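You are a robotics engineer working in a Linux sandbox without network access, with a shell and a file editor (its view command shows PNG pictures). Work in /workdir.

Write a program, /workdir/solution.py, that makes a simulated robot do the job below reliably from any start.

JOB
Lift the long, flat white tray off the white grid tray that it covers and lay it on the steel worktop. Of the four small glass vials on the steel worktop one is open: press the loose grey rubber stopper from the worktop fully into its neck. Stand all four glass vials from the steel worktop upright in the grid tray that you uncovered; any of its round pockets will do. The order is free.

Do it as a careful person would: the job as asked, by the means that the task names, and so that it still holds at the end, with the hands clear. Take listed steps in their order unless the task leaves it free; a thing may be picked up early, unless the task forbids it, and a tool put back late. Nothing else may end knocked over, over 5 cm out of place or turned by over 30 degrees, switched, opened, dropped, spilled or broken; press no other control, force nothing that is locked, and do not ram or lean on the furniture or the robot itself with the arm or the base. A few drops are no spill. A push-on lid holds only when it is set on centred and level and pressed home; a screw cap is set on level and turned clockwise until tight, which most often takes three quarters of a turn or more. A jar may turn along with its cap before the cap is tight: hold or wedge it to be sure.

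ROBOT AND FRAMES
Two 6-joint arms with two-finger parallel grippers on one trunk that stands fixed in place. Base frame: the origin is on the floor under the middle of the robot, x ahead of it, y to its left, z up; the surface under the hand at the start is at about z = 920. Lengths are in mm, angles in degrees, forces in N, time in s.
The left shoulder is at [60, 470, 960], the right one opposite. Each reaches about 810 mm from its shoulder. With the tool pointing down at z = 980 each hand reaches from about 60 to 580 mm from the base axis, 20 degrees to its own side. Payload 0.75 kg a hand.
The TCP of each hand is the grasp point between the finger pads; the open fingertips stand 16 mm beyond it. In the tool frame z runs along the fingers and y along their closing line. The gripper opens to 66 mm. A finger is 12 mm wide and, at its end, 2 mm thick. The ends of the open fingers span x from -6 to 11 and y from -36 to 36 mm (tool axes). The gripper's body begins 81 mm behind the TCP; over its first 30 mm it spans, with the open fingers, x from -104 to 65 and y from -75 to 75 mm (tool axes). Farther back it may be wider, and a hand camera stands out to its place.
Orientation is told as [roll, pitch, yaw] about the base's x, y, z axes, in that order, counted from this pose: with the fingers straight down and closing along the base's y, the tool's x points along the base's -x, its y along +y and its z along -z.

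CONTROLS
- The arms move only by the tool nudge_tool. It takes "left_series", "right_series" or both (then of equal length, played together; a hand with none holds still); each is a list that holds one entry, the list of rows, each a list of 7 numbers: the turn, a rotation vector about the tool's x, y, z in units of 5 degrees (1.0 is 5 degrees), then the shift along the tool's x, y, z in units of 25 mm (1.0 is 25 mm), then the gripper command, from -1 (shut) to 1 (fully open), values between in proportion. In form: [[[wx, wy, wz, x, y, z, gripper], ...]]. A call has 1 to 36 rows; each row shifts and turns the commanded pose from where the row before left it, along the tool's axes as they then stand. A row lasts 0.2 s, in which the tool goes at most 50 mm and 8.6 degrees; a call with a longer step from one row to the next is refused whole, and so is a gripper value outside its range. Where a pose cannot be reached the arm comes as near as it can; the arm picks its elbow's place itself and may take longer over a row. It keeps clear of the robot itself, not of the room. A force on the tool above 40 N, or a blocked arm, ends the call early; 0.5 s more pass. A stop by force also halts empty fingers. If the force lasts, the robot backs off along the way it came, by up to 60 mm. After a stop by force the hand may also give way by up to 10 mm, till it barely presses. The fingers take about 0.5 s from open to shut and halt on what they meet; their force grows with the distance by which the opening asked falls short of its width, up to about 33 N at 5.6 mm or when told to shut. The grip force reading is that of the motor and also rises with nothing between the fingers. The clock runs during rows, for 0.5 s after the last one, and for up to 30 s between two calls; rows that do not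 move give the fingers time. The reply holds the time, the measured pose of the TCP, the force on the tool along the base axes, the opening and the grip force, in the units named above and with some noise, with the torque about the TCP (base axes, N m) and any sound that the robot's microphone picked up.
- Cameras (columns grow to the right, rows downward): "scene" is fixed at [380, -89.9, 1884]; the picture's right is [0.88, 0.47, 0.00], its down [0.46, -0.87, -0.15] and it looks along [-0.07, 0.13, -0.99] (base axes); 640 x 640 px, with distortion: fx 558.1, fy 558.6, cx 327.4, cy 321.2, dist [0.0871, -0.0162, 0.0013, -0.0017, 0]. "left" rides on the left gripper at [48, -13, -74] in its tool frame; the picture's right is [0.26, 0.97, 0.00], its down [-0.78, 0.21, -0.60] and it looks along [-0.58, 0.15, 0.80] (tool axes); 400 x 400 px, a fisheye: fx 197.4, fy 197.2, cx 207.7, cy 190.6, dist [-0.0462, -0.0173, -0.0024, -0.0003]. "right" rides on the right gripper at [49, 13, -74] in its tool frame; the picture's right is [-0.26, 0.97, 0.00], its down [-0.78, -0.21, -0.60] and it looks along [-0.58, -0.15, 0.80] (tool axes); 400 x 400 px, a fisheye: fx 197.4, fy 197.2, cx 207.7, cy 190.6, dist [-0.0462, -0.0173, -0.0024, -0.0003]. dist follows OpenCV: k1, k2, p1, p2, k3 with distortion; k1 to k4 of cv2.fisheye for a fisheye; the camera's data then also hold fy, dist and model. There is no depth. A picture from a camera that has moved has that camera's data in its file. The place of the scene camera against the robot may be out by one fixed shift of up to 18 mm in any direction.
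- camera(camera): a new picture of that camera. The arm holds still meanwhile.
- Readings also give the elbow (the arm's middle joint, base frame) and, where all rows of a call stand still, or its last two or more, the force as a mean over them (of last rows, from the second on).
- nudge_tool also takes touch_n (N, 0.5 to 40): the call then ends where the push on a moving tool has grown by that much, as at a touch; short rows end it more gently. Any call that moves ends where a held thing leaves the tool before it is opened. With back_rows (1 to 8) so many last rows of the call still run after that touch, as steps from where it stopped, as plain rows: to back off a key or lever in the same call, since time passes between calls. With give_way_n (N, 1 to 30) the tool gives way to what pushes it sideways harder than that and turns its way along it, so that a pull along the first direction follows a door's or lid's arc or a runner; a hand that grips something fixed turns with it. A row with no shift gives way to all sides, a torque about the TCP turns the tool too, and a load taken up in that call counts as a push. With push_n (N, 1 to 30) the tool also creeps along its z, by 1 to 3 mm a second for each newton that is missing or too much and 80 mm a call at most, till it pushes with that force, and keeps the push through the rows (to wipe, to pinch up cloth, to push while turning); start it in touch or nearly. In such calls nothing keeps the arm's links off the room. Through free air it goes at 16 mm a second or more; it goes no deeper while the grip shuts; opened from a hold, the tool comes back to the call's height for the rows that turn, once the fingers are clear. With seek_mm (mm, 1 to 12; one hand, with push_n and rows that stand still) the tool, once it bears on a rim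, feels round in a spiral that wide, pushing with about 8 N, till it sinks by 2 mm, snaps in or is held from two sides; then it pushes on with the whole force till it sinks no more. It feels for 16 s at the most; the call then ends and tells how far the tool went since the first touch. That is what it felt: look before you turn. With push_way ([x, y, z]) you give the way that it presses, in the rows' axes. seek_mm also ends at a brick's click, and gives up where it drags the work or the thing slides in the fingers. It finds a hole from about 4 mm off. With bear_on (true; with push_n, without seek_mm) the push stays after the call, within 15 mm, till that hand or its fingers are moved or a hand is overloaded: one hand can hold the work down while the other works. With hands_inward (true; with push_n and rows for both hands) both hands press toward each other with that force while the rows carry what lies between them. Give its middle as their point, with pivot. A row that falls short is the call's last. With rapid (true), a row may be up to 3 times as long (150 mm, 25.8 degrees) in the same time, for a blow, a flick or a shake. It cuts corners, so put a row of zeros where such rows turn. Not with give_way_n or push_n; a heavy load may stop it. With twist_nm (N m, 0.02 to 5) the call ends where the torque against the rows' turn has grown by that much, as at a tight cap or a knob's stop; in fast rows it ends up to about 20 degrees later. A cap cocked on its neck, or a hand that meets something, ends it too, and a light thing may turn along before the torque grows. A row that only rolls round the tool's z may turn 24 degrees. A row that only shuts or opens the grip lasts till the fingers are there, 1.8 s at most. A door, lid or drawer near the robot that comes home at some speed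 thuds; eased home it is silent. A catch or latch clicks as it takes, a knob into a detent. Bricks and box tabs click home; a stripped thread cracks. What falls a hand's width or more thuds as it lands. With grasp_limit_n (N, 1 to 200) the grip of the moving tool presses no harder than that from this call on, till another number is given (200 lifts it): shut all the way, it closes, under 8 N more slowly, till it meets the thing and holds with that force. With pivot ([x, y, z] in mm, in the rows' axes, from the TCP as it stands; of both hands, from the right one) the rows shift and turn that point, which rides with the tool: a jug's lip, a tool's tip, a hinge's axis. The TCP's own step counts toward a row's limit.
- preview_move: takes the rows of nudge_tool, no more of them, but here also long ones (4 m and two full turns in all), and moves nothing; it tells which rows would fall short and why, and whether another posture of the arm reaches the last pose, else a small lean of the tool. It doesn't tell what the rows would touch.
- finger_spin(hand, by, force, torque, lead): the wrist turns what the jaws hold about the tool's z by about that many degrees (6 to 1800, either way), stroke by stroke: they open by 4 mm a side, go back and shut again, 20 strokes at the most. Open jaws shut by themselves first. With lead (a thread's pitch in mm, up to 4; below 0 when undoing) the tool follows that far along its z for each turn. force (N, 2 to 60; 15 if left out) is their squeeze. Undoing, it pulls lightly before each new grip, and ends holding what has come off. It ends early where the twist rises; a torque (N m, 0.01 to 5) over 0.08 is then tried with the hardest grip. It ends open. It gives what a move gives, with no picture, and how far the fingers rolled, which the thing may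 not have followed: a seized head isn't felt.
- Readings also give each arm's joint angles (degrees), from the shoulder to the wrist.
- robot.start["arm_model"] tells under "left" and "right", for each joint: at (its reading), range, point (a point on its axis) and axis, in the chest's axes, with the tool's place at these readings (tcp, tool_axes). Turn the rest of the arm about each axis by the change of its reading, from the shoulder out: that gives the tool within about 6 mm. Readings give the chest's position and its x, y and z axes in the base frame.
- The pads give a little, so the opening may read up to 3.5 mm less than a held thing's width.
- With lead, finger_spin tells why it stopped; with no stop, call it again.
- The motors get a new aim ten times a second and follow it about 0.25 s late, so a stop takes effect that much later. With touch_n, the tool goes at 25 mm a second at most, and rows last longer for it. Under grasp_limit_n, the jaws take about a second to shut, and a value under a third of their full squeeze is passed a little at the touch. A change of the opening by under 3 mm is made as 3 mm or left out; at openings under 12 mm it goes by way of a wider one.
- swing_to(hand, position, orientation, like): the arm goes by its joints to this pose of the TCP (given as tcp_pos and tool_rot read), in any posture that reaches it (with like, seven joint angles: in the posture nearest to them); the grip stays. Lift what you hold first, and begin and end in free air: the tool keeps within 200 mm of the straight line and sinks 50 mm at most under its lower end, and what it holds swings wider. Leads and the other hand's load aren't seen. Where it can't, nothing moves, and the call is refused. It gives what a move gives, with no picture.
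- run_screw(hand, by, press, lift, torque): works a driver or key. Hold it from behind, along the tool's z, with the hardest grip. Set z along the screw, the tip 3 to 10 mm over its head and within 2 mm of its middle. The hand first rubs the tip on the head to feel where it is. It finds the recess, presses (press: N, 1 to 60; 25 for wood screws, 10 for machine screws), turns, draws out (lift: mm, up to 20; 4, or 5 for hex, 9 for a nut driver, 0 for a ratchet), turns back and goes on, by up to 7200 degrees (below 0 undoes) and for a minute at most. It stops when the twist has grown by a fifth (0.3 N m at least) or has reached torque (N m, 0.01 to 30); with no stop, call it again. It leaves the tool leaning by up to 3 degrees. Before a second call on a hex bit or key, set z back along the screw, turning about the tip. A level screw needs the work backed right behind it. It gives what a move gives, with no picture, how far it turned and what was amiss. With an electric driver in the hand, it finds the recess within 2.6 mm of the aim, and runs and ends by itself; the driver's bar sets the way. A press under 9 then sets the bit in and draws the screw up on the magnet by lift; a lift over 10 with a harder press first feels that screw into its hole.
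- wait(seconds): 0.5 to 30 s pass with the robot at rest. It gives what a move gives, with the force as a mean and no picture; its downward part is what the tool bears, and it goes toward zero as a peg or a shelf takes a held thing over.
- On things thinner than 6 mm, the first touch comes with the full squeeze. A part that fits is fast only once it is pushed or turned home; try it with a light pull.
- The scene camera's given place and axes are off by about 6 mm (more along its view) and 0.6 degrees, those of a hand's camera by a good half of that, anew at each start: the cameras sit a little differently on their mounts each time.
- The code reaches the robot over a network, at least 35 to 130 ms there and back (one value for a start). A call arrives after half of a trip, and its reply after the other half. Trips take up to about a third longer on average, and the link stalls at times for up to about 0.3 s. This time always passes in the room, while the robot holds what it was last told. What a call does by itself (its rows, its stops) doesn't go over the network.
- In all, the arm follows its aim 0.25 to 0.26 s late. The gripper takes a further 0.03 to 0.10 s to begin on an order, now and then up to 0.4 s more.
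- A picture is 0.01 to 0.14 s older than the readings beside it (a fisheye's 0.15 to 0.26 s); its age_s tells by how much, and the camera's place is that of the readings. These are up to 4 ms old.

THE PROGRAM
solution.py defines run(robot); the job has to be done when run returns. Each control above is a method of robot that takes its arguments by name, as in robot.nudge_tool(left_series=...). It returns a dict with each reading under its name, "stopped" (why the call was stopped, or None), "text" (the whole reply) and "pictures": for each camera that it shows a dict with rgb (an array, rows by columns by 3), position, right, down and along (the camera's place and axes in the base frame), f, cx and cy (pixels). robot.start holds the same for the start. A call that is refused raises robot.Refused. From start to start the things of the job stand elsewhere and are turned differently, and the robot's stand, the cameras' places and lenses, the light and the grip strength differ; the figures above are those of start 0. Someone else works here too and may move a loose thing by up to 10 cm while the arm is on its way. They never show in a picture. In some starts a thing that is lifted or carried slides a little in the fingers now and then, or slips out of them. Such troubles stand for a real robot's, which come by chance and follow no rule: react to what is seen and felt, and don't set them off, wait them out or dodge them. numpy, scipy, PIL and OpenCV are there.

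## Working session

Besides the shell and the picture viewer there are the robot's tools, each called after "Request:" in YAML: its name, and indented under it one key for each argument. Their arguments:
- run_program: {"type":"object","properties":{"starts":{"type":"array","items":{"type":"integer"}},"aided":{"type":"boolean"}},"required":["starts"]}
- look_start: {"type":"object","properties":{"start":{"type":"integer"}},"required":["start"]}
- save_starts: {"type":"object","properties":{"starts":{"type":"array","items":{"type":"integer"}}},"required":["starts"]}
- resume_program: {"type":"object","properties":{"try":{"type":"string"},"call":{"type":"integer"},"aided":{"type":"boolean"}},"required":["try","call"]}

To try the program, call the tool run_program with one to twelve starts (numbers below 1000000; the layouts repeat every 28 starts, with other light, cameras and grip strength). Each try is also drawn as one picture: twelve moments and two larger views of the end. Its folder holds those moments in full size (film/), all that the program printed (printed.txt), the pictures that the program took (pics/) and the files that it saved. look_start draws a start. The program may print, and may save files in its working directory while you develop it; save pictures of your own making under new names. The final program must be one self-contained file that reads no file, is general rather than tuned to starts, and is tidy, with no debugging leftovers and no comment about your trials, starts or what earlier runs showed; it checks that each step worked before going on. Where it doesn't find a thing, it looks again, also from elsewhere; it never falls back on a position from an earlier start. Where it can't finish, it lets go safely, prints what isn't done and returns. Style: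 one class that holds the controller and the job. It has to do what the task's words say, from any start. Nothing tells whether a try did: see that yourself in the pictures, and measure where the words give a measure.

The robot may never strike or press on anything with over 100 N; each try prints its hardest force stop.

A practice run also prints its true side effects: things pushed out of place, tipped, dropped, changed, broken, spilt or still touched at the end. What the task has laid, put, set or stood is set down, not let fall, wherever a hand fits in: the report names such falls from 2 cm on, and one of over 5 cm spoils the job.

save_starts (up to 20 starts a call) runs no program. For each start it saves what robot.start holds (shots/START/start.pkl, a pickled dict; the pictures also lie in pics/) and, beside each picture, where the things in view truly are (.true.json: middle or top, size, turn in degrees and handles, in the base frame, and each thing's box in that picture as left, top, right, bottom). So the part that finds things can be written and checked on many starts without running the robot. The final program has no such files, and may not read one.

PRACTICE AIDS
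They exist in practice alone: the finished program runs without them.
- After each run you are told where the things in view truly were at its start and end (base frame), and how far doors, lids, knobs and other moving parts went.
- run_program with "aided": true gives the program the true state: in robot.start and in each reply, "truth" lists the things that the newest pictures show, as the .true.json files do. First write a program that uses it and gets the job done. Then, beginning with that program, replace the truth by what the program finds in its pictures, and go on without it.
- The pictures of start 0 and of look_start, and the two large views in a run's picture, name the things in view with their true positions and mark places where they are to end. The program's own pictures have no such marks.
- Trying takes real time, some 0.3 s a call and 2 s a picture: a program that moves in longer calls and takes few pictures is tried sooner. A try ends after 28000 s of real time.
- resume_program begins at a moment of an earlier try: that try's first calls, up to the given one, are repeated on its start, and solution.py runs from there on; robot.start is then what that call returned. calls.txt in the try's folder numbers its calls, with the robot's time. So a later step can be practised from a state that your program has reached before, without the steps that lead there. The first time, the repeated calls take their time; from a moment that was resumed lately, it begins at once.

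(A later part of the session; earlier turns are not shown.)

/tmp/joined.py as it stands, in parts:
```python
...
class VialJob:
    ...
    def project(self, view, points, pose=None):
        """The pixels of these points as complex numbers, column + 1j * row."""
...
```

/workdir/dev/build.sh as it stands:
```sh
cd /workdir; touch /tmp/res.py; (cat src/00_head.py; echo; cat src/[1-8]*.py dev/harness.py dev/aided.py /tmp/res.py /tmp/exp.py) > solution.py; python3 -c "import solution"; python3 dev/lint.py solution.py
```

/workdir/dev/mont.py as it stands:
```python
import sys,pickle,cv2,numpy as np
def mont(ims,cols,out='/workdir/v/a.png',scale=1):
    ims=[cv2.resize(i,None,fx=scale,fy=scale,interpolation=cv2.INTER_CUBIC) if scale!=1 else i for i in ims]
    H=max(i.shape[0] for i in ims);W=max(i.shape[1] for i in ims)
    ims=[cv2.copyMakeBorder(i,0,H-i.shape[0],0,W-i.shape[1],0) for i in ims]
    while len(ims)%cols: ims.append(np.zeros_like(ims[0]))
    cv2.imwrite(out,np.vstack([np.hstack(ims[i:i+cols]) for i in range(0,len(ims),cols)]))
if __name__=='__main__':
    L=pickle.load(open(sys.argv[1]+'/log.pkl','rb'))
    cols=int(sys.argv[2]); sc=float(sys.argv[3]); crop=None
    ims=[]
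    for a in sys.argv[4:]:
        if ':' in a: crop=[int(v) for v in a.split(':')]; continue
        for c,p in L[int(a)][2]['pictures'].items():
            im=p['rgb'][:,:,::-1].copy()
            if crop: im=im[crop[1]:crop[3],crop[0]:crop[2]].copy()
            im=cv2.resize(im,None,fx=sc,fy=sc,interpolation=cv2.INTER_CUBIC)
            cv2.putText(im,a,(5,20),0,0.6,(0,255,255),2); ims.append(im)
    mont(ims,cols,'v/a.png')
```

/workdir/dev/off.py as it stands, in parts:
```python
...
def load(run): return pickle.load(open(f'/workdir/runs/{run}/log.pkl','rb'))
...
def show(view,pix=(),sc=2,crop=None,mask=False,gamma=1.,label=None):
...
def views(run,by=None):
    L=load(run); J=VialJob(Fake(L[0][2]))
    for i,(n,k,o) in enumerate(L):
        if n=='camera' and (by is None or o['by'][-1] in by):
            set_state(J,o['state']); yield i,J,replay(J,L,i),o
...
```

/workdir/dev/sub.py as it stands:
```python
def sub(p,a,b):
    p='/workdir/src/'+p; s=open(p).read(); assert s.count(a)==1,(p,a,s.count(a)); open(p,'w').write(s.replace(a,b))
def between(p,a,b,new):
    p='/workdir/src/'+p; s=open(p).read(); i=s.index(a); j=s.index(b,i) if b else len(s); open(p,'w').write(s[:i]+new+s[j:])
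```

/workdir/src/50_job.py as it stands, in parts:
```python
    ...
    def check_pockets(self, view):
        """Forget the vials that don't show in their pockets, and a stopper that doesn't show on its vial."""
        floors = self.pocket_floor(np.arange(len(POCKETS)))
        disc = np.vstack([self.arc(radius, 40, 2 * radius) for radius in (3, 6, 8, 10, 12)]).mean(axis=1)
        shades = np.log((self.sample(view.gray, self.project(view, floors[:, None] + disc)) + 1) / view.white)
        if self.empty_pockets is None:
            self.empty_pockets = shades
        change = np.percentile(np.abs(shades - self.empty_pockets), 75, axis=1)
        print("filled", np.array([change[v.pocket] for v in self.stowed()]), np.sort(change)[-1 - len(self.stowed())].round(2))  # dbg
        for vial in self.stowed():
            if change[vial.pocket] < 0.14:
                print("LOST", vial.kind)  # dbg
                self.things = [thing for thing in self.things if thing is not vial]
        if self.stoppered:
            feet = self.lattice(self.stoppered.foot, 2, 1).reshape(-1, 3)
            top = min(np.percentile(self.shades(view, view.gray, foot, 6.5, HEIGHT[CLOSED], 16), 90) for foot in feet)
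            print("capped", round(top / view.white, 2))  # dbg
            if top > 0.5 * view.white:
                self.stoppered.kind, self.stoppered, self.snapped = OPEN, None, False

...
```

```bash
cd /workdir && for r in 046_start317 046_start332; do grep -E "filled|capped|tray " runs/$r/out.txt | cut -c1-70 | tr '\n' ';'; echo; echo; done; ls runs/046_start332/film; grep -h "filled \[ " runs/03[5-7]*/out.txt | awk '{print $4}' | tr -d ']' | sort -n | head -8 | tr '\n' ' '
```

```text
7 tray 20 [ 417.15   46.39  948.  ] 0.66;35 tray 20 [ 412.23   33.23  947.43] 0.65;38 tray 20 [ 414.73   37.43  947.43] 0.49;38 tray 120 [ 333.03    5.73  947.43] 0.26;43 tray 20 [ 412.23   36.53  947.43] 0.35;43 tray 120 [ 340.53    5.73  947.43] 0.3;61 tray above 4.080768326006478 [ 346.31  356.59  919.43] 44.621107519;68 tray 20 [ 344.4   356.96  919.43] 0.81;68 filled [] 0.0;96 tray 20 [ 356.23  372.35  919.77] 0.8;96 filled [] 0.01;143 tray 20 [ 356.23  372.35  919.77] 0.78;143 filled [ 0.15] 0.01;190 tray 20 [ 356.23  372.35  919.77] 0.79;190 filled [ 0.15  0.37] 0.06;237 tray 20 [ 356.23  372.35  919.77] 0.81;237 filled [ 0.14  0.37  0.33] 0.07;281 tray 20 [ 356.23  372.35  919.77] 0.8;281 filled [ 0.15  0.37  0.35  0.32] 0.07;323 tray 20 [ 356.23  372.35  919.77] 0.8;323 filled [ 0.34  0.37  0.35  0.31] 0.07;323 capped 0.39;341 tray 20 [ 356.23  372.35  919.77] 0.8;341 filled [ 0.33  0.37  0.34  0.31] 0.07;341 capped 0.39;

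7 tray 20 [ 413.74   57.81  948.  ] 0.7;35 tray 20 [ 429.26   41.22  947.82] 0.71;38 tray 20 [ 429.26   42.02  947.82] 0.63;45 tray 20 [ 429.26   41.22  947.82] 0.62;63 tray above 2.3584582961434535 [ 362.57  421.82  919.82] 7.727872904;70 tray 20 [ 368.    422.01  919.82] 0.82;70 filled [] 0.0;98 tray 20 [ 372.09  427.44  920.17] 0.83;98 filled [] 0.01;141 tray 20 [ 372.09  426.64  920.17] 0.83;141 filled [ 0.32] 0.02;189 tray 20 [ 372.09  426.64  920.17] 0.83;189 filled [ 0.31  0.39] 0.08;240 tray 20 [ 372.09  426.64  920.17] 0.83;240 filled [ 0.32  0.39  0.63] 0.08;287 tray 20 [ 372.09  426.64  920.17] 0.83;287 filled [ 0.32  0.4   0.63  0.38] 0.08;331 tray 20 [ 372.09  426.64  920.17] 0.84;331 filled [ 0.41  0.39  0.61  0.39] 0.08;331 capped 0.33;349 tray 20 [ 372.09  426.64  920.17] 0.84;349 filled [ 0.4   0.39  0.63  0.39] 0.08;349 capped 0.33;

00_0s.png
01_32s.png
02_60s.png
03_80s.png
04_118s.png
05_166s.png
06_232s.png
07_309s.png
08_407s.png
09_460s.png
10_525s.png
11_560s.png
0.23 0.23 0.23 0.23 0.24 0.24 0.24 0.24 
```

View /workdir/runs/046_start332/film.png

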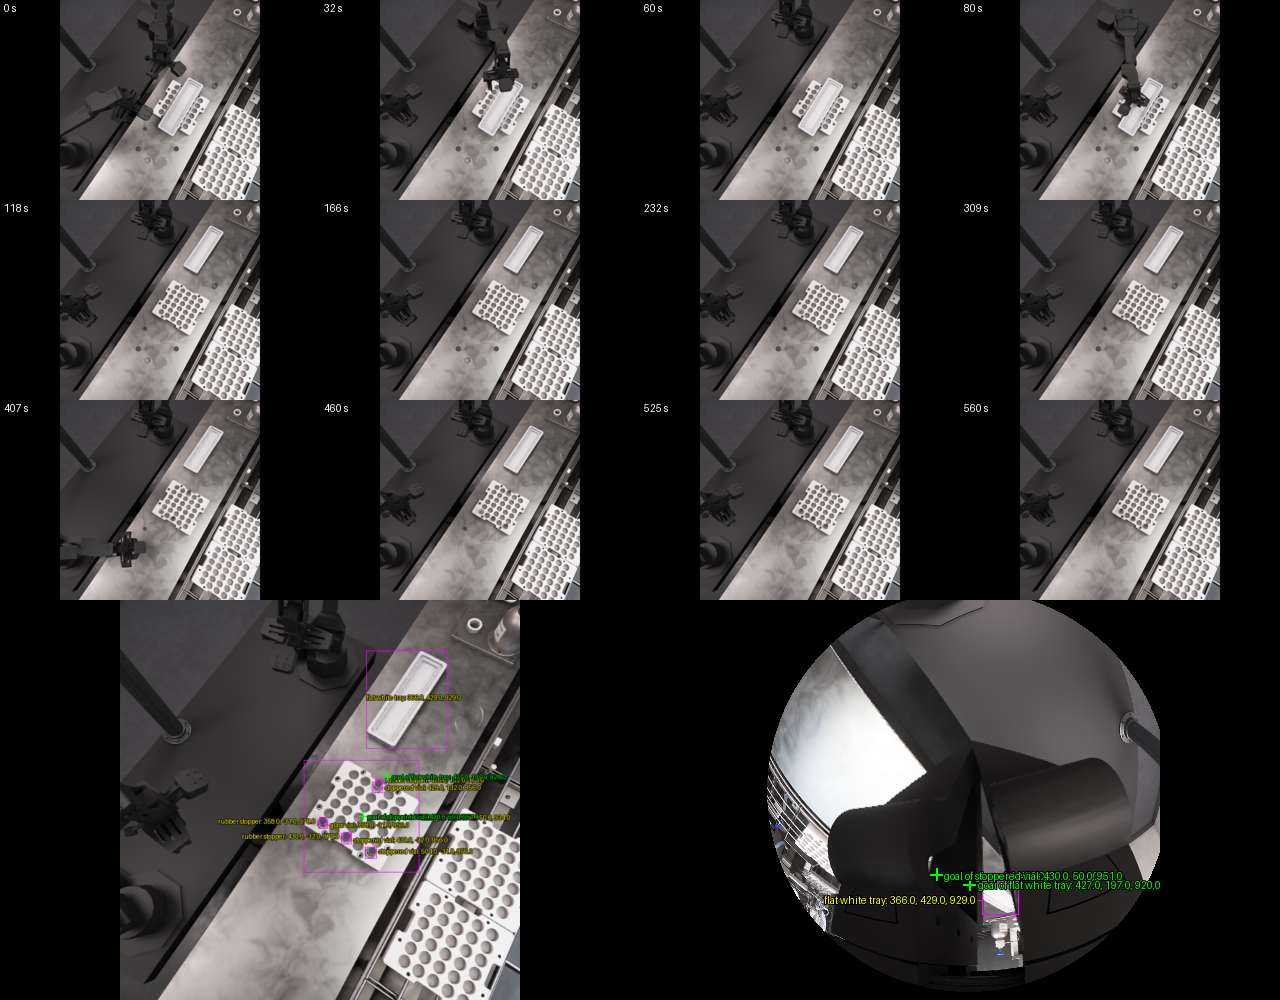

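```bash
cd /workdir && python3 - <<'E'
exec(open('/workdir/dev/sub.py').read())
sub('50_job.py','if change[vial.pocket] < 0.14:','if change[vial.pocket] < 0.08:')
E
sh dev/build.sh; cp -r src /tmp/src_v046
```

```text
(no output)
```

Request:
run_program:
  starts: [500,501,502,503,504,505,506,507,508,509,510,511]
  aided: true

```text
start 500: the program ran to its end; ended at 555 s after 350 calls; force stops 0; side effects: none; picture: runs/047_start500/film.png
truly, at the start (base frame, mm): flat white tray middle [430.0, 50.0, 957.0], turned -90.0 degrees; steel worktop top [426.0, 197.0, 920.0], turned -90.0 degrees; glass vial middle [428.0, -271.0, 944.0], turned 54.0 degrees; side grid tray middle [430.0, 50.0, 934.0], turned -90.0 degrees; stoppered vial middle [530.0, 250.0, 944.0], turned -90.0 degrees; stoppered vial middle [520.0, -150.0, 944.0], turned -90.0 degrees; stoppered vial middle [360.0, -250.0, 944.0], turned -90.0 degrees; rubber stopper middle [330.0, -150.0, 925.0], turned -90.0 degrees; rubber stopper middle [360.0, -250.0, 966.0], turned -90.0 degrees; rubber stopper middle [520.0, -150.0, 966.0], turned -90.0 degrees; rubber stopper middle [530.0, 250.0, 966.0], turned -90.0 degrees
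truly, at the end (base frame, mm): flat white tray middle [365.0, 431.0, 929.0], turned -90.0 degrees; steel worktop top [426.0, 197.0, 920.0], turned -90.0 degrees; glass vial middle [358.0, -30.0, 956.0], turned 79.0 degrees; side grid tray middle [430.0, 50.0, 934.0], turned -90.0 degrees; stoppered vial middle [430.0, 132.0, 956.0], turned -108.0 degrees; stoppered vial middle [431.0, -30.0, 956.0], turned -74.0 degrees; stoppered vial middle [505.0, -30.0, 956.0], turned -67.0 degrees; rubber stopper middle [358.0, -30.0, 978.0], turned -80.0 degrees; rubber stopper middle [430.0, 132.0, 978.0], turned -108.0 degrees; rubber stopper middle [431.0, -30.0, 978.0], turned -74.0 degrees
truly, parts that move: lane stop peg slides from 0 (shut) to 25 (open) mm: 0 at the start, 0 to 0 on the way, 0 at the end; infeed switch turns from 0 (shut) to 60 (open) degrees: 0 at the start, 0 to 0 on the way, 0 at the end

start 501: the program ran to its end; ended at 539 s after 350 calls; force stops 1, the hardest at 40 N; side effects: none; picture: runs/047_start501/film.png
truly, at the start (base frame, mm): flat white tray middle [430.0, 50.0, 957.0], turned -90.0 degrees; steel worktop top [426.0, 197.0, 920.0], turned -90.0 degrees; glass vial middle [382.0, -195.0, 944.0], turned 116.0 degrees; side grid tray middle [430.0, 50.0, 934.0], turned -90.0 degrees; stoppered vial middle [530.0, 250.0, 944.0], turned -90.0 degrees; stoppered vial middle [520.0, -150.0, 944.0], turned -90.0 degrees; stoppered vial middle [360.0, -250.0, 944.0], turned -90.0 degrees; rubber stopper middle [360.0, -250.0, 966.0], turned -90.0 degrees; rubber stopper middle [330.0, -150.0, 925.0], turned -90.0 degrees; rubber stopper middle [520.0, -150.0, 966.0], turned -90.0 degrees; rubber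 stopper middle [530.0, 250.0, 966.0], turned -90.0 degrees
truly, at the end (base frame, mm): flat white tray middle [369.0, 370.0, 929.0], turned -90.0 degrees; steel worktop top [426.0, 197.0, 920.0], turned -90.0 degrees; glass vial middle [358.0, -31.0, 956.0], turned 131.0 degrees; side grid tray middle [430.0, 50.0, 934.0], turned -90.0 degrees; stoppered vial middle [429.0, 132.0, 956.0], turned -109.0 degrees; stoppered vial middle [430.0, -30.0, 956.0], turned -74.0 degrees; stoppered vial middle [503.0, -32.0, 956.0], turned -78.0 degrees; rubber stopper middle [358.0, -31.0, 978.0], turned -74.0 degrees; rubber stopper middle [429.0, 132.0, 978.0], turned -109.0 degrees; rubber stopper middle [430.0, -30.0, 978.0], turned -74.0 degrees
truly, parts that move: lane stop peg slides from 0 (shut) to 25 (open) mm: 0 at the start, 0 to 0 on the way, 0 at the end; infeed switch turns from 0 (shut) to 60 (open) degrees: 0 at the start, 0 to 0 on the way, 0 at the end

start 502: the program ran to its end; ended at 535 s after 340 calls; force stops 0; side effects: none; picture: runs/047_start502/film.png
truly, at the start (base frame, mm): flat white tray middle [430.0, 100.0, 957.0], turned -90.0 degrees; steel worktop top [426.0, 247.0, 920.0], turned -90.0 degrees; glass vial middle [418.0, -131.0, 944.0], turned 52.0 degrees; side grid tray middle [430.0, 100.0, 934.0], turned -90.0 degrees; stoppered vial middle [530.0, 300.0, 944.0], turned -90.0 degrees; stoppered vial middle [520.0, -100.0, 944.0], turned -90.0 degrees; stoppered vial middle [360.0, -200.0, 944.0], turned -90.0 degrees; rubber stopper middle [330.0, -100.0, 925.0], turned -90.0 degrees; rubber stopper middle [360.0, -200.0, 966.0], turned -90.0 degrees; rubber stopper middle [520.0, -100.0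, 966.0], turned -90.0 degrees; doser plunger middle [525.0, 800.0, 1138.0], slid to -0.0 (shut 0.0, open 20.0); digital scale tare button middle [294.0, 965.0, 939.0], slid to -0.0 (shut 0.0, open 2.0); digital scale middle [380.0, 1020.0, 929.0], turned -90.0 degrees
truly, at the end (base frame, mm): flat white tray middle [362.0, 420.0, 929.0], turned -90.0 degrees; steel worktop top [426.0, 247.0, 920.0], turned -90.0 degrees; glass vial middle [358.0, 18.0, 956.0], turned 67.0 degrees; side grid tray middle [430.0, 100.0, 934.0], turned -90.0 degrees; stoppered vial middle [465.0, 182.0, 956.0], turned -105.0 degrees; stoppered vial middle [430.0, 18.0, 956.0], turned -76.0 degrees; stoppered vial middle [503.0, 18.0, 956.0], turned -93.0 degrees; rubber stopper middle [358.0, 18.0, 978.0], turned -84.0 degrees; rubber stopper middle [465.0, 182.0, 978.0], turned -105.0 degrees; rubber stopper middle [430.0, 18.0, 978.0], turned -76.0 degrees; steel dish middle [330.0, -560.0, 929.0], turned -90.0 degrees
truly, parts that move: doser plunger slides from 0 (shut) to 20 (open) mm: -0 at the start, -0 to -0 on the way, -0 at the end; digital scale tare button slides from 0 (shut) to 2 (open) mm: -0 at the start, -0 to -0 on the way, -0 at the end; lane stop peg slides from 0 (shut) to 25 (open) mm: 0 at the start, 0 to 0 on the way, 0 at the end; infeed switch turns from 0 (shut) to 60 (open) degrees: 0 at the start, 0 to 0 on the way, 0 at the end; main switch turns from 0 (shut) to 60 (open) degrees: 60 at the start, 60 to 60 on the way, 60 at the end

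start 503: the program ran to its end; ended at 550 s after 336 calls; force stops 0; side effects: none; picture: runs/047_start503/film.png
truly, at the start (base frame, mm): flat white tray middle [430.0, 100.0, 957.0], turned -90.0 degrees; steel worktop top [426.0, 247.0, 920.0], turned -90.0 degrees; glass vial middle [404.0, -222.0, 944.0], turned 128.0 degrees; side grid tray middle [430.0, 100.0, 934.0], turned -90.0 degrees; stoppered vial middle [530.0, 300.0, 944.0], turned -90.0 degrees; stoppered vial middle [520.0, -100.0, 944.0], turned -90.0 degrees; stoppered vial middle [360.0, -200.0, 944.0], turned -90.0 degrees; rubber stopper middle [360.0, -200.0, 966.0], turned -90.0 degrees; rubber stopper middle [330.0, -100.0, 925.0], turned -90.0 degrees; rubber stopper middle [520.0, -100.0, 966.0], turned -90.0 degrees; rubber stopper middle [530.0, 300.0, 966.0], turned -90.0 degrees; steel dish middle [330.0, -560.0, 929.0], turned -90.0 degrees
truly, at the end (base frame, mm): flat white tray middle [360.0, 421.0, 929.0], turned -90.0 degrees; steel worktop top [426.0, 247.0, 920.0], turned -90.0 degrees; glass vial middle [395.0, 19.0, 956.0], turned 168.0 degrees; side grid tray middle [430.0, 100.0, 934.0], turned -90.0 degrees; stoppered vial middle [466.0, 182.0, 956.0], turned -105.0 degrees; stoppered vial middle [467.0, 20.0, 956.0], turned -78.0 degrees; stoppered vial middle [357.0, 18.0, 956.0], turned -100.0 degrees; rubber stopper middle [357.0, 18.0, 978.0], turned -100.0 degrees; rubber stopper middle [395.0, 19.0, 978.0], turned -114.0 degrees; rubber stopper middle [466.0, 182.0, 978.0], turned -105.0 degrees; rubber stopper middle [467.0, 20.0, 978.0], turned -78.0 degrees; steel dish middle [330.0, -560.0, 929.0], turned -90.0 degrees
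truly, parts that move: lane stop peg slides from 0 (shut) to 25 (open) mm: 0 at the start, 0 to 0 on the way, 0 at the end; infeed switch turns from 0 (shut) to 60 (open) degrees: 0 at the start, 0 to 0 on the way, 0 at the end; outfeed switch turns from 0 (shut) to 60 (open) degrees: 0 at the start, 0 to 0 on the way, 0 at the end

start 504: the program ran to its end; ended at 553 s after 345 calls; force stops 1, the hardest at 40 N; side effects: none; picture: runs/047_start504/film.png
truly, at the start (base frame, mm): flat white tray middle [430.0, 50.0, 957.0], turned -90.0 degrees; steel worktop top [426.0, 197.0, 920.0], turned -90.0 degrees; glass vial middle [328.0, -199.0, 944.0], turned 172.0 degrees; side grid tray middle [430.0, 50.0, 934.0], turned -90.0 degrees; stoppered vial middle [530.0, 250.0, 944.0], turned -90.0 degrees; stoppered vial middle [520.0, -150.0, 944.0], turned -90.0 degrees; stoppered vial middle [360.0, -250.0, 944.0], turned -90.0 degrees; rubber stopper middle [330.0, -150.0, 925.0], turned -90.0 degrees; rubber stopper middle [360.0, -250.0, 966.0], turned -90.0 degrees; rubber stopper middle [520.0, -150.0, 966.0], turned -90.0 degrees; rubber stopper middle [530.0, 250.0, 966.0], turned -90.0 degrees
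truly, at the end (base frame, mm): flat white tray middle [362.0, 432.0, 929.0], turned -91.0 degrees; steel worktop top [426.0, 197.0, 920.0], turned -90.0 degrees; glass vial middle [357.0, -31.0, 956.0], turned 152.0 degrees; side grid tray middle [430.0, 50.0, 934.0], turned -90.0 degrees; stoppered vial middle [466.0, 131.0, 956.0], turned -106.0 degrees; stoppered vial middle [430.0, -31.0, 956.0], turned -60.0 degrees; stoppered vial middle [502.0, -31.0, 956.0], turned -81.0 degrees; rubber stopper middle [357.0, -31.0, 978.0], turned -83.0 degrees; rubber stopper middle [466.0, 131.0, 978.0], turned -106.0 degrees; rubber stopper middle [430.0, -31.0, 978.0], turned -60.0 degrees; rubber stopper middle [502.0, -31.0, 978.0], turned -81.0 degrees
truly, parts that move: lane stop peg slides from 0 (shut) to 25 (open) mm: 0 at the start, 0 to 0 on the way, 0 at the end

start 505: the program ran to its end; ended at 563 s after 360 calls; force stops 0; side effects: none; picture: runs/047_start505/film.png
truly, at the start (base frame, mm): flat white tray middle [430.0, 50.0, 957.0], turned -90.0 degrees; steel worktop top [427.0, 197.0, 920.0], turned -90.0 degrees; glass vial middle [434.0, -293.0, 944.0], turned 72.0 degrees; side grid tray middle [430.0, 50.0, 934.0], turned -90.0 degrees; stoppered vial middle [530.0, 250.0, 944.0], turned -90.0 degrees; stoppered vial middle [520.0, -150.0, 944.0], turned -90.0 degrees; stoppered vial middle [360.0, -250.0, 944.0], turned -90.0 degrees; rubber stopper middle [360.0, -250.0, 966.0], turned -90.0 degrees; rubber stopper middle [330.0, -150.0, 925.0], turned -90.0 degrees; rubber stopper middle [520.0, -150.0, 966.0], turned -90.0 degrees; rubber stopper middle [530.0, 250.0, 966.0], turned -90.0 degrees
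truly, at the end (base frame, mm): flat white tray middle [362.0, 369.0, 929.0], turned -90.0 degrees; steel worktop top [427.0, 197.0, 920.0], turned -90.0 degrees; glass vial middle [357.0, -30.0, 956.0], turned 97.0 degrees; side grid tray middle [430.0, 50.0, 934.0], turned -90.0 degrees; stoppered vial middle [466.0, 132.0, 956.0], turned -105.0 degrees; stoppered vial middle [431.0, -30.0, 956.0], turned -62.0 degrees; stoppered vial middle [503.0, -32.0, 956.0], turned -81.0 degrees; rubber stopper middle [357.0, -30.0, 978.0], turned -83.0 degrees; rubber stopper middle [466.0, 132.0, 978.0], turned -105.0 degrees; rubber stopper middle [431.0, -30.0, 978.0], turned -62.0 degrees; rubber stopper middle [503.0, -32.0, 978.0], turned -81.0 degrees
truly, parts that move: lane stop peg slides from 0 (shut) to 25 (open) mm: 0 at the start, 0 to 0 on the way, 0 at the end; main switch turns from 0 (shut) to 60 (open) degrees: 60 at the start, 60 to 60 on the way, 60 at the end
108 Setback: the open vial is not where it was

start 506: the program ran to its end; ended at 550 s after 353 calls; force stops 0; side effects: none; picture: runs/047_start506/film.png
truly, at the start (base frame, mm): flat white tray middle [430.0, 50.0, 957.0], turned -90.0 degrees; steel worktop top [426.0, 197.0, 920.0], turned -90.0 degrees; glass vial middle [551.0, -247.0, 944.0], turned -180.0 degrees; side grid tray middle [430.0, 50.0, 934.0], turned -90.0 degrees; stoppered vial middle [530.0, 250.0, 944.0], turned -90.0 degrees; stoppered vial middle [520.0, -150.0, 944.0], turned -90.0 degrees; stoppered vial middle [360.0, -250.0, 944.0], turned -90.0 degrees; rubber stopper middle [360.0, -250.0, 966.0], turned -90.0 degrees; rubber stopper middle [330.0, -150.0, 925.0],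 turned -90.0 degrees; rubber stopper middle [520.0, -150.0, 966.0], turned -90.0 degrees; rubber stopper middle [530.0, 250.0, 966.0], turned -90.0 degrees
truly, at the end (base frame, mm): flat white tray middle [361.0, 370.0, 929.0], turned -90.0 degrees; steel worktop top [426.0, 197.0, 920.0], turned -90.0 degrees; glass vial middle [358.0, -31.0, 956.0], turned -146.0 degrees; side grid tray middle [430.0, 50.0, 934.0], turned -90.0 degrees; stoppered vial middle [466.0, 130.0, 956.0], turned -105.0 degrees; stoppered vial middle [430.0, -31.0, 956.0], turned -74.0 degrees; stoppered vial middle [503.0, -30.0, 956.0], turned -81.0 degrees; rubber stopper middle [358.0, -31.0, 978.0], turned -83.0 degrees; rubber stopper middle [466.0, 130.0, 978.0], turned -105.0 degrees; rubber stopper middle [430.0, -31.0, 978.0], turned -74.0 degrees; rubber stopper middle [503.0, -30.0, 978.0], turned -81.0 degrees
truly, parts that move: lane stop peg slides from 0 (shut) to 25 (open) mm: 0 at the start, 0 to 0 on the way, 0 at the end; main switch turns from 0 (shut) to 60 (open) degrees: 60 at the start, 60 to 60 on the way, 60 at the end; infeed switch turns from 0 (shut) to 60 (open) degrees: 0 at the start, 0 to 0 on the way, 0 at the end

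start 507: the program ran to its end; ended at 558 s after 353 calls; force stops 1, the hardest at 40 N; side effects: none; picture: runs/047_start507/film.png
truly, at the start (base frame, mm): flat white tray middle [430.0, 50.0, 957.0], turned -90.0 degrees; steel worktop top [427.0, 197.0, 920.0], turned -90.0 degrees; glass vial middle [440.0, -212.0, 944.0], turned 170.0 degrees; side grid tray middle [430.0, 50.0, 934.0], turned -90.0 degrees; stoppered vial middle [530.0, 250.0, 944.0], turned -90.0 degrees; stoppered vial middle [520.0, -150.0, 944.0], turned -90.0 degrees; stoppered vial middle [360.0, -250.0, 944.0], turned -90.0 degrees; rubber stopper middle [360.0, -250.0, 966.0], turned -90.0 degrees; doser plunger middle [525.0, 750.0, 1138.0], slid to -0.0 (shut 0.0, open 20.0); rubber stopper middle [330.0, -150.0, 925.0], turned -90.0 degrees; rubber stopper middle [520.0, -150.0, 966.0], turned -90.0 degrees; digital scale tare button middle [294.0, 915.0, 939.0], slid to -0.0 (shut 0.0, open 2.0); digital scale middle [380.0, 970.0, 929.0], turned -90.0 degrees
truly, at the end (base frame, mm): flat white tray middle [362.0, 370.0, 929.0], turned -90.0 degrees; steel worktop top [427.0, 197.0, 920.0], turned -90.0 degrees; glass vial middle [357.0, -31.0, 956.0], turned -169.0 degrees; side grid tray middle [430.0, 49.0, 934.0], turned -90.0 degrees; stoppered vial middle [430.0, 130.0, 956.0], turned -108.0 degrees; stoppered vial middle [429.0, -33.0, 956.0], turned -75.0 degrees; stoppered vial middle [503.0, -33.0, 956.0], turned -82.0 degrees; rubber stopper middle [357.0, -31.0, 978.0], turned -82.0 degrees; rubber stopper middle [430.0, 130.0, 978.0], turned -108.0 degrees; rubber stopper middle [429.0, -33.0, 978.0], turned -75.0 degrees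; rubber stopper middle [503.0, -33.0, 978.0], turned -82.0 degrees
truly, parts that move: doser plunger slides from 0 (shut) to 20 (open) mm: -0 at the start, -0 to -0 on the way, -0 at the end; digital scale tare button slides from 0 (shut) to 2 (open) mm: -0 at the start, -0 to -0 on the way, -0 at the end; lane stop peg slides from 0 (shut) to 25 (open) mm: 0 at the start, 0 to 0 on the way, 0 at the end; infeed switch turns from 0 (shut) to 60 (open) degrees: 0 at the start, 0 to 0 on the way, 0 at the end; main switch turns from 0 (shut) to 60 (open) degrees: 60 at the start, 60 to 60 on the way, 60 at the end

start 508: the program ran to its end; ended at 567 s after 359 calls; force stops 0; side effects: none; picture: runs/047_start508/film.png
truly, at the start (base frame, mm): flat white tray middle [430.0, 50.0, 957.0], turned -90.0 degrees; steel worktop top [426.0, 197.0, 920.0], turned -90.0 degrees; glass vial middle [431.0, -272.0, 944.0], turned 147.0 degrees; side grid tray middle [430.0, 50.0, 934.0], turned -90.0 degrees; stoppered vial middle [530.0, 250.0, 944.0], turned -90.0 degrees; stoppered vial middle [520.0, -150.0, 944.0], turned -90.0 degrees; stoppered vial middle [360.0, -250.0, 944.0], turned -90.0 degrees; rubber stopper middle [360.0, -250.0, 966.0], turned -90.0 degrees; rubber stopper middle [330.0, -150.0, 925.0], turned -90.0 degrees; rubber stopper middle [520.0, -150.0, 966.0], turned -90.0 degrees; rubber stopper middle [530.0, 250.0, 966.0], turned -90.0 degrees
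truly, at the end (base frame, mm): flat white tray middle [362.0, 371.0, 929.0], turned -90.0 degrees; steel worktop top [426.0, 197.0, 920.0], turned -90.0 degrees; glass vial middle [358.0, -31.0, 956.0], turned 175.0 degrees; side grid tray middle [430.0, 50.0, 934.0], turned -90.0 degrees; stoppered vial middle [430.0, 130.0, 956.0], turned -108.0 degrees; stoppered vial middle [430.0, -32.0, 956.0], turned -74.0 degrees; stoppered vial middle [504.0, -30.0, 956.0], turned -68.0 degrees; rubber stopper middle [358.0, -31.0, 978.0], turned -83.0 degrees; rubber stopper middle [430.0, 130.0, 978.0], turned -108.0 degrees; rubber stopper middle [430.0, -32.0, 978.0], turned -74.0 degrees; rubber stopper middle [504.0, -30.0, 978.0], turned -68.0 degrees
truly, parts that move: lane stop peg slides from 0 (shut) to 25 (open) mm: 0 at the start, 0 to 0 on the way, 0 at the end; infeed switch turns from 0 (shut) to 60 (open) degrees: 0 at the start, 0 to 0 on the way, 0 at the end

start 509: the program ran to its end; ended at 598 s after 390 calls; force stops 1, the hardest at 40 N; side effects: none; picture: runs/047_start509/film.png
truly, at the start (base frame, mm): flat white tray middle [430.0, 50.0, 957.0], turned -90.0 degrees; steel worktop top [427.0, 197.0, 920.0], turned -90.0 degrees; glass vial middle [317.0, -113.0, 944.0], turned 100.0 degrees; side grid tray middle [430.0, 50.0, 934.0], turned -90.0 degrees; stoppered vial middle [530.0, 250.0, 944.0], turned -90.0 degrees; stoppered vial middle [520.0, -150.0, 944.0], turned -90.0 degrees; stoppered vial middle [360.0, -250.0, 944.0], turned -90.0 degrees; rubber stopper middle [330.0, -150.0, 925.0], turned -90.0 degrees; rubber stopper middle [360.0, -250.0, 966.0], turned -90.0 degrees; rubber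 stopper middle [520.0, -150.0, 966.0], turned -90.0 degrees; rubber stopper middle [530.0, 250.0, 966.0], turned -90.0 degrees
truly, at the end (base frame, mm): flat white tray middle [364.0, 370.0, 929.0], turned -90.0 degrees; steel worktop top [427.0, 197.0, 920.0], turned -90.0 degrees; glass vial middle [357.0, -31.0, 956.0], turned 101.0 degrees; side grid tray middle [430.0, 50.0, 934.0], turned -90.0 degrees; stoppered vial middle [429.0, 131.0, 956.0], turned -108.0 degrees; stoppered vial middle [430.0, -32.0, 956.0], turned -74.0 degrees; stoppered vial middle [504.0, -31.0, 956.0], turned -67.0 degrees; rubber stopper middle [357.0, -31.0, 978.0], turned -80.0 degrees; rubber stopper middle [429.0, 131.0, 978.0], turned -108.0 degrees; rubber stopper middle [430.0, -32.0, 978.0], turned -74.0 degrees; rubber stopper middle [504.0, -31.0, 978.0], turned -67.0 degrees
truly, parts that move: lane stop peg slides from 0 (shut) to 25 (open) mm: 0 at the start, 0 to 0 on the way, 0 at the end; infeed switch turns from 0 (shut) to 60 (open) degrees: 0 at the start, 0 to 0 on the way, 0 at the end

start 510: the program ran to its end; ended at 942 s after 533 calls; force stops 1, the hardest at 40 N; side effects: sample vial tipped; picture: runs/047_start510/film.png
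truly, at the start (base frame, mm): flat white tray middle [430.0, 50.0, 957.0], turned -90.0 degrees; steel worktop top [426.0, 197.0, 920.0], turned -90.0 degrees; glass vial middle [367.0, -173.0, 944.0], turned 94.0 degrees; side grid tray middle [430.0, 50.0, 934.0], turned -90.0 degrees; stoppered vial middle [530.0, 250.0, 944.0], turned -90.0 degrees; stoppered vial middle [520.0, -150.0, 944.0], turned -90.0 degrees; stoppered vial middle [360.0, -250.0, 944.0], turned -90.0 degrees; rubber stopper middle [360.0, -250.0, 966.0], turned -90.0 degrees; rubber stopper middle [330.0, -150.0, 925.0], turned -90.0 degrees; rubber stopper middle [520.0, -150.0, 966.0], turned -90.0 degrees; rubber stopper middle [530.0, 250.0, 966.0], turned -90.0 degrees
truly, at the end (base frame, mm): flat white tray middle [360.0, 371.0, 929.0], turned -90.0 degrees; steel worktop top [426.0, 197.0, 920.0], turned -90.0 degrees; glass vial middle [358.0, -30.0, 956.0], turned 107.0 degrees; side grid tray middle [430.0, 50.0, 934.0], turned -90.0 degrees; stoppered vial middle [430.0, 130.0, 956.0], turned -109.0 degrees; stoppered vial middle [429.0, -32.0, 956.0], turned -74.0 degrees; stoppered vial middle [499.0, -122.0, 931.0], turned -14.0 degrees; rubber stopper middle [358.0, -30.0, 978.0], turned -80.0 degrees; rubber stopper middle [430.0, 130.0, 978.0], turned -109.0 degrees; rubber stopper middle [429.0, -32.0, 978.0], turned -74.0 degrees; rubber stopper middle [503.0, -100.0, 930.0], turned -14.0 degrees
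truly, parts that move: lane stop peg slides from 0 (shut) to 25 (open) mm: 0 at the start, 0 to 0 on the way, 0 at the end; infeed switch turns from 0 (shut) to 60 (open) degrees: 0 at the start, 0 to 0 on the way, 0 at the end; outfeed switch turns from 0 (shut) to 60 (open) degrees: 0 at the start, 0 to 0 on the way, 0 at the end
271 STOPPED 271 stopped in row 15 (right hand): the held thing left the tool; the commanded pose is 
272 Setback: the arm was stopped on its way
278 TIPPED stoppered vial [499.0, -122.0, 931.0] 93
278 TIPPED rubber stopper [503.0, -100.0, 930.0] 93
369 Setback: no loose stoppered vial was found
533 Not done: only 3 of the four vials stand in the grid

start 511: the program ran to its end; ended at 574 s after 351 calls; force stops 0; side effects: none; picture: runs/047_start511/film.png
truly, at the start (base frame, mm): flat white tray middle [430.0, 50.0, 957.0], turned -90.0 degrees; steel worktop top [426.0, 197.0, 920.0], turned -90.0 degrees; glass vial middle [546.0, -258.0, 944.0], turned -87.0 degrees; side grid tray middle [430.0, 50.0, 934.0], turned -90.0 degrees; stoppered vial middle [530.0, 250.0, 944.0], turned -90.0 degrees; stoppered vial middle [520.0, -150.0, 944.0], turned -90.0 degrees; stoppered vial middle [360.0, -250.0, 944.0], turned -90.0 degrees; rubber stopper middle [330.0, -150.0, 925.0], turned -90.0 degrees; rubber stopper middle [360.0, -250.0, 966.0], turned -90.0 degrees; rubber stopper middle [520.0, -150.0, 966.0], turned -90.0 degrees; rubber stopper middle [530.0, 250.0, 966.0], turned -90.0 degrees
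truly, at the end (base frame, mm): flat white tray middle [361.0, 371.0, 929.0], turned -90.0 degrees; steel worktop top [426.0, 197.0, 920.0], turned -90.0 degrees; glass vial middle [357.0, -31.0, 956.0], turned -50.0 degrees; side grid tray middle [430.0, 50.0, 934.0], turned -90.0 degrees; stoppered vial middle [467.0, 131.0, 956.0], turned -109.0 degrees; stoppered vial middle [430.0, -32.0, 956.0], turned -74.0 degrees; stoppered vial middle [502.0, -31.0, 956.0], turned -81.0 degrees; rubber stopper middle [357.0, -31.0, 978.0], turned -81.0 degrees; rubber stopper middle [467.0, 131.0, 978.0], turned -109.0 degrees; rubber stopper middle [430.0, -32.0, 978.0], turned -74.0 degrees; rubber stopper middle [502.0, -31.0, 978.0], turned -81.0 degrees
truly, parts that move: lane stop peg slides from 0 (shut) to 25 (open) mm: 0 at the start, 0 to 0 on the way, 0 at the end; main switch turns from 0 (shut) to 60 (open) degrees: 60 at the start, 60 to 60 on the way, 60 at the end; infeed switch turns from 0 (shut) to 60 (open) degrees: 0 at the start, 0 to 0 on the way, 0 at the end
98 Setback: the open vial is not where it was
```

```bash
cd /workdir && grep -E "^2[4-7][0-9] " runs/047_start510/out.txt | cut -c1-260; cat > /tmp/a.py <<'E'
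exec(open('/workdir/dev/off.py').read())
run='047_start510'; L=load(run); ims=[]
for i in range(262,274):
    n,k,o=L[i]
    if 'text' in o and n!='camera': print(i,n,o['time_s'],o['right_tcp_pos'],o['right_tool_rot'],o['right_gripper_width'],o['right_gripper_force'],[l[:200] for l in o['text'].split('\n') if not l.startswith(('left','right','chest','time'))], len(k.get('right_series',[[]])[0]))
for i,J,v,o in views(run):
    if 264<i<280:
        print(i,o['by'],[(t['name'],t['centre'],t['tilt']) for t in o['truth'] if t['name']=='stoppered vial'])
        ims.append(show(v,sc=1.5 if v.arm else 1,label=i))
        if i==278:
            p=J.project(v,np.array([499,-122,931.])); ims.append(show(v,sc=6,crop=(p.real-50,p.imag-50,p.real+50,p.imag+50)))
mont(ims,3)
E
python3 /tmp/a.py
```

```text
244 above floor 0.7
250 tray 20 [ 370.81  359.77  919.98] 0.64
250 filled [ 0.26  0.67  0.59] 0.09
250 survey stoppered 357,-252 0.84; stopper 329,-150 0.78;
250 stow stoppered vial [ 357.4  -251.6   919.98] right 24 37
253 measured stoppered vial [ 2.6  0.2  0. ] 0.92
256 measured stoppered vial [ 0.2 -0.2  0. ] 0.94
264 measured stoppered vial [-0.2  0.   0. ] 0.91
265 width 20.9 [15.05 -0.53 35.29]
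271 STOPPED 271 stopped in row 15 (right hand): the held thing left the tool; the commanded pose is now the measured one
272 Setback: the arm was stopped on its way
278 tray 20 [ 371.61  359.77  919.98] 0.64
278 filled [ 0.27  0.66  0.6 ] 0.09
278 survey stopper 329,-150 0.79;
278 TIPPED stoppered vial [499.0, -122.0, 931.0] 93
278 TIPPED rubber stopper [503.0, -100.0, 930.0] 93
278 stopper [ 329.4  -149.6   919.98] right 6
262 nudge_tool 402.9 [358.7, -252.3, 959.8] [2.8, -25.5, 32.8] 39.8 0.0 [] 2
263 wait 404.0 [358.7, -252.2, 959.8] [2.7, -25.4, 32.8] 39.8 0.0 [] 0
265 nudge_tool 406.6 [358.5, -251.4, 958.8] [2.8, -25.4, 33.2] 20.9 32.8 [] 7
266 wait 407.7 [358.5, -251.4, 958.8] [2.8, -25.4, 33.1] 20.9 32.3 [] 0
268 nudge_tool 410.3 [356.3, -253.6, 1002.7] [3.0, -32.0, 32.7] 20.9 33.0 [] 10
269 wait 411.4 [356.2, -253.6, 1002.7] [3.0, -32.0, 32.7] 20.9 33.0 [] 0
271 nudge_tool 415.5 [451.6, -108.8, 997.8] [3.0, -28.6, 39.1] 9.9 0.1 ['stopped in row 15 (right hand): the held thing left the tool; the commanded pose is now the measured one'] 25
272 swing_to 416.2 [451.6, -108.8, 997.8] [3.0, -28.6, 39.1] 9.9 0.1 [] 0
267 ['take', 'close_on'] [('stoppered vial', [430.0, 130.0, 956.0], 0), ('stoppered vial', [429.0, -32.0, 956.0], 0), ('stoppered vial', [360.0, -250.0, 944.0], 0)]
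270 ['stow', 'ferry'] [('stoppered vial', [430.0, 130.0, 956.0], 0), ('stoppered vial', [429.0, -32.0, 956.0], 0), ('stoppered vial', [359.0, -251.0, 988.0], 7)]
273 ['experiment', 'work'] [('stoppered vial', [430.0, 130.0, 956.0], 0), ('stoppered vial', [429.0, -32.0, 956.0], 0), ('stoppered vial', [499.0, -122.0, 931.0], 93)]
278 ['survey', 'locate_grid'] [('stoppered vial', [430.0, 130.0, 956.0], 0), ('stoppered vial', [429.0, -32.0, 956.0], 0), ('stoppered vial', [499.0, -122.0, 931.0], 93)]
```

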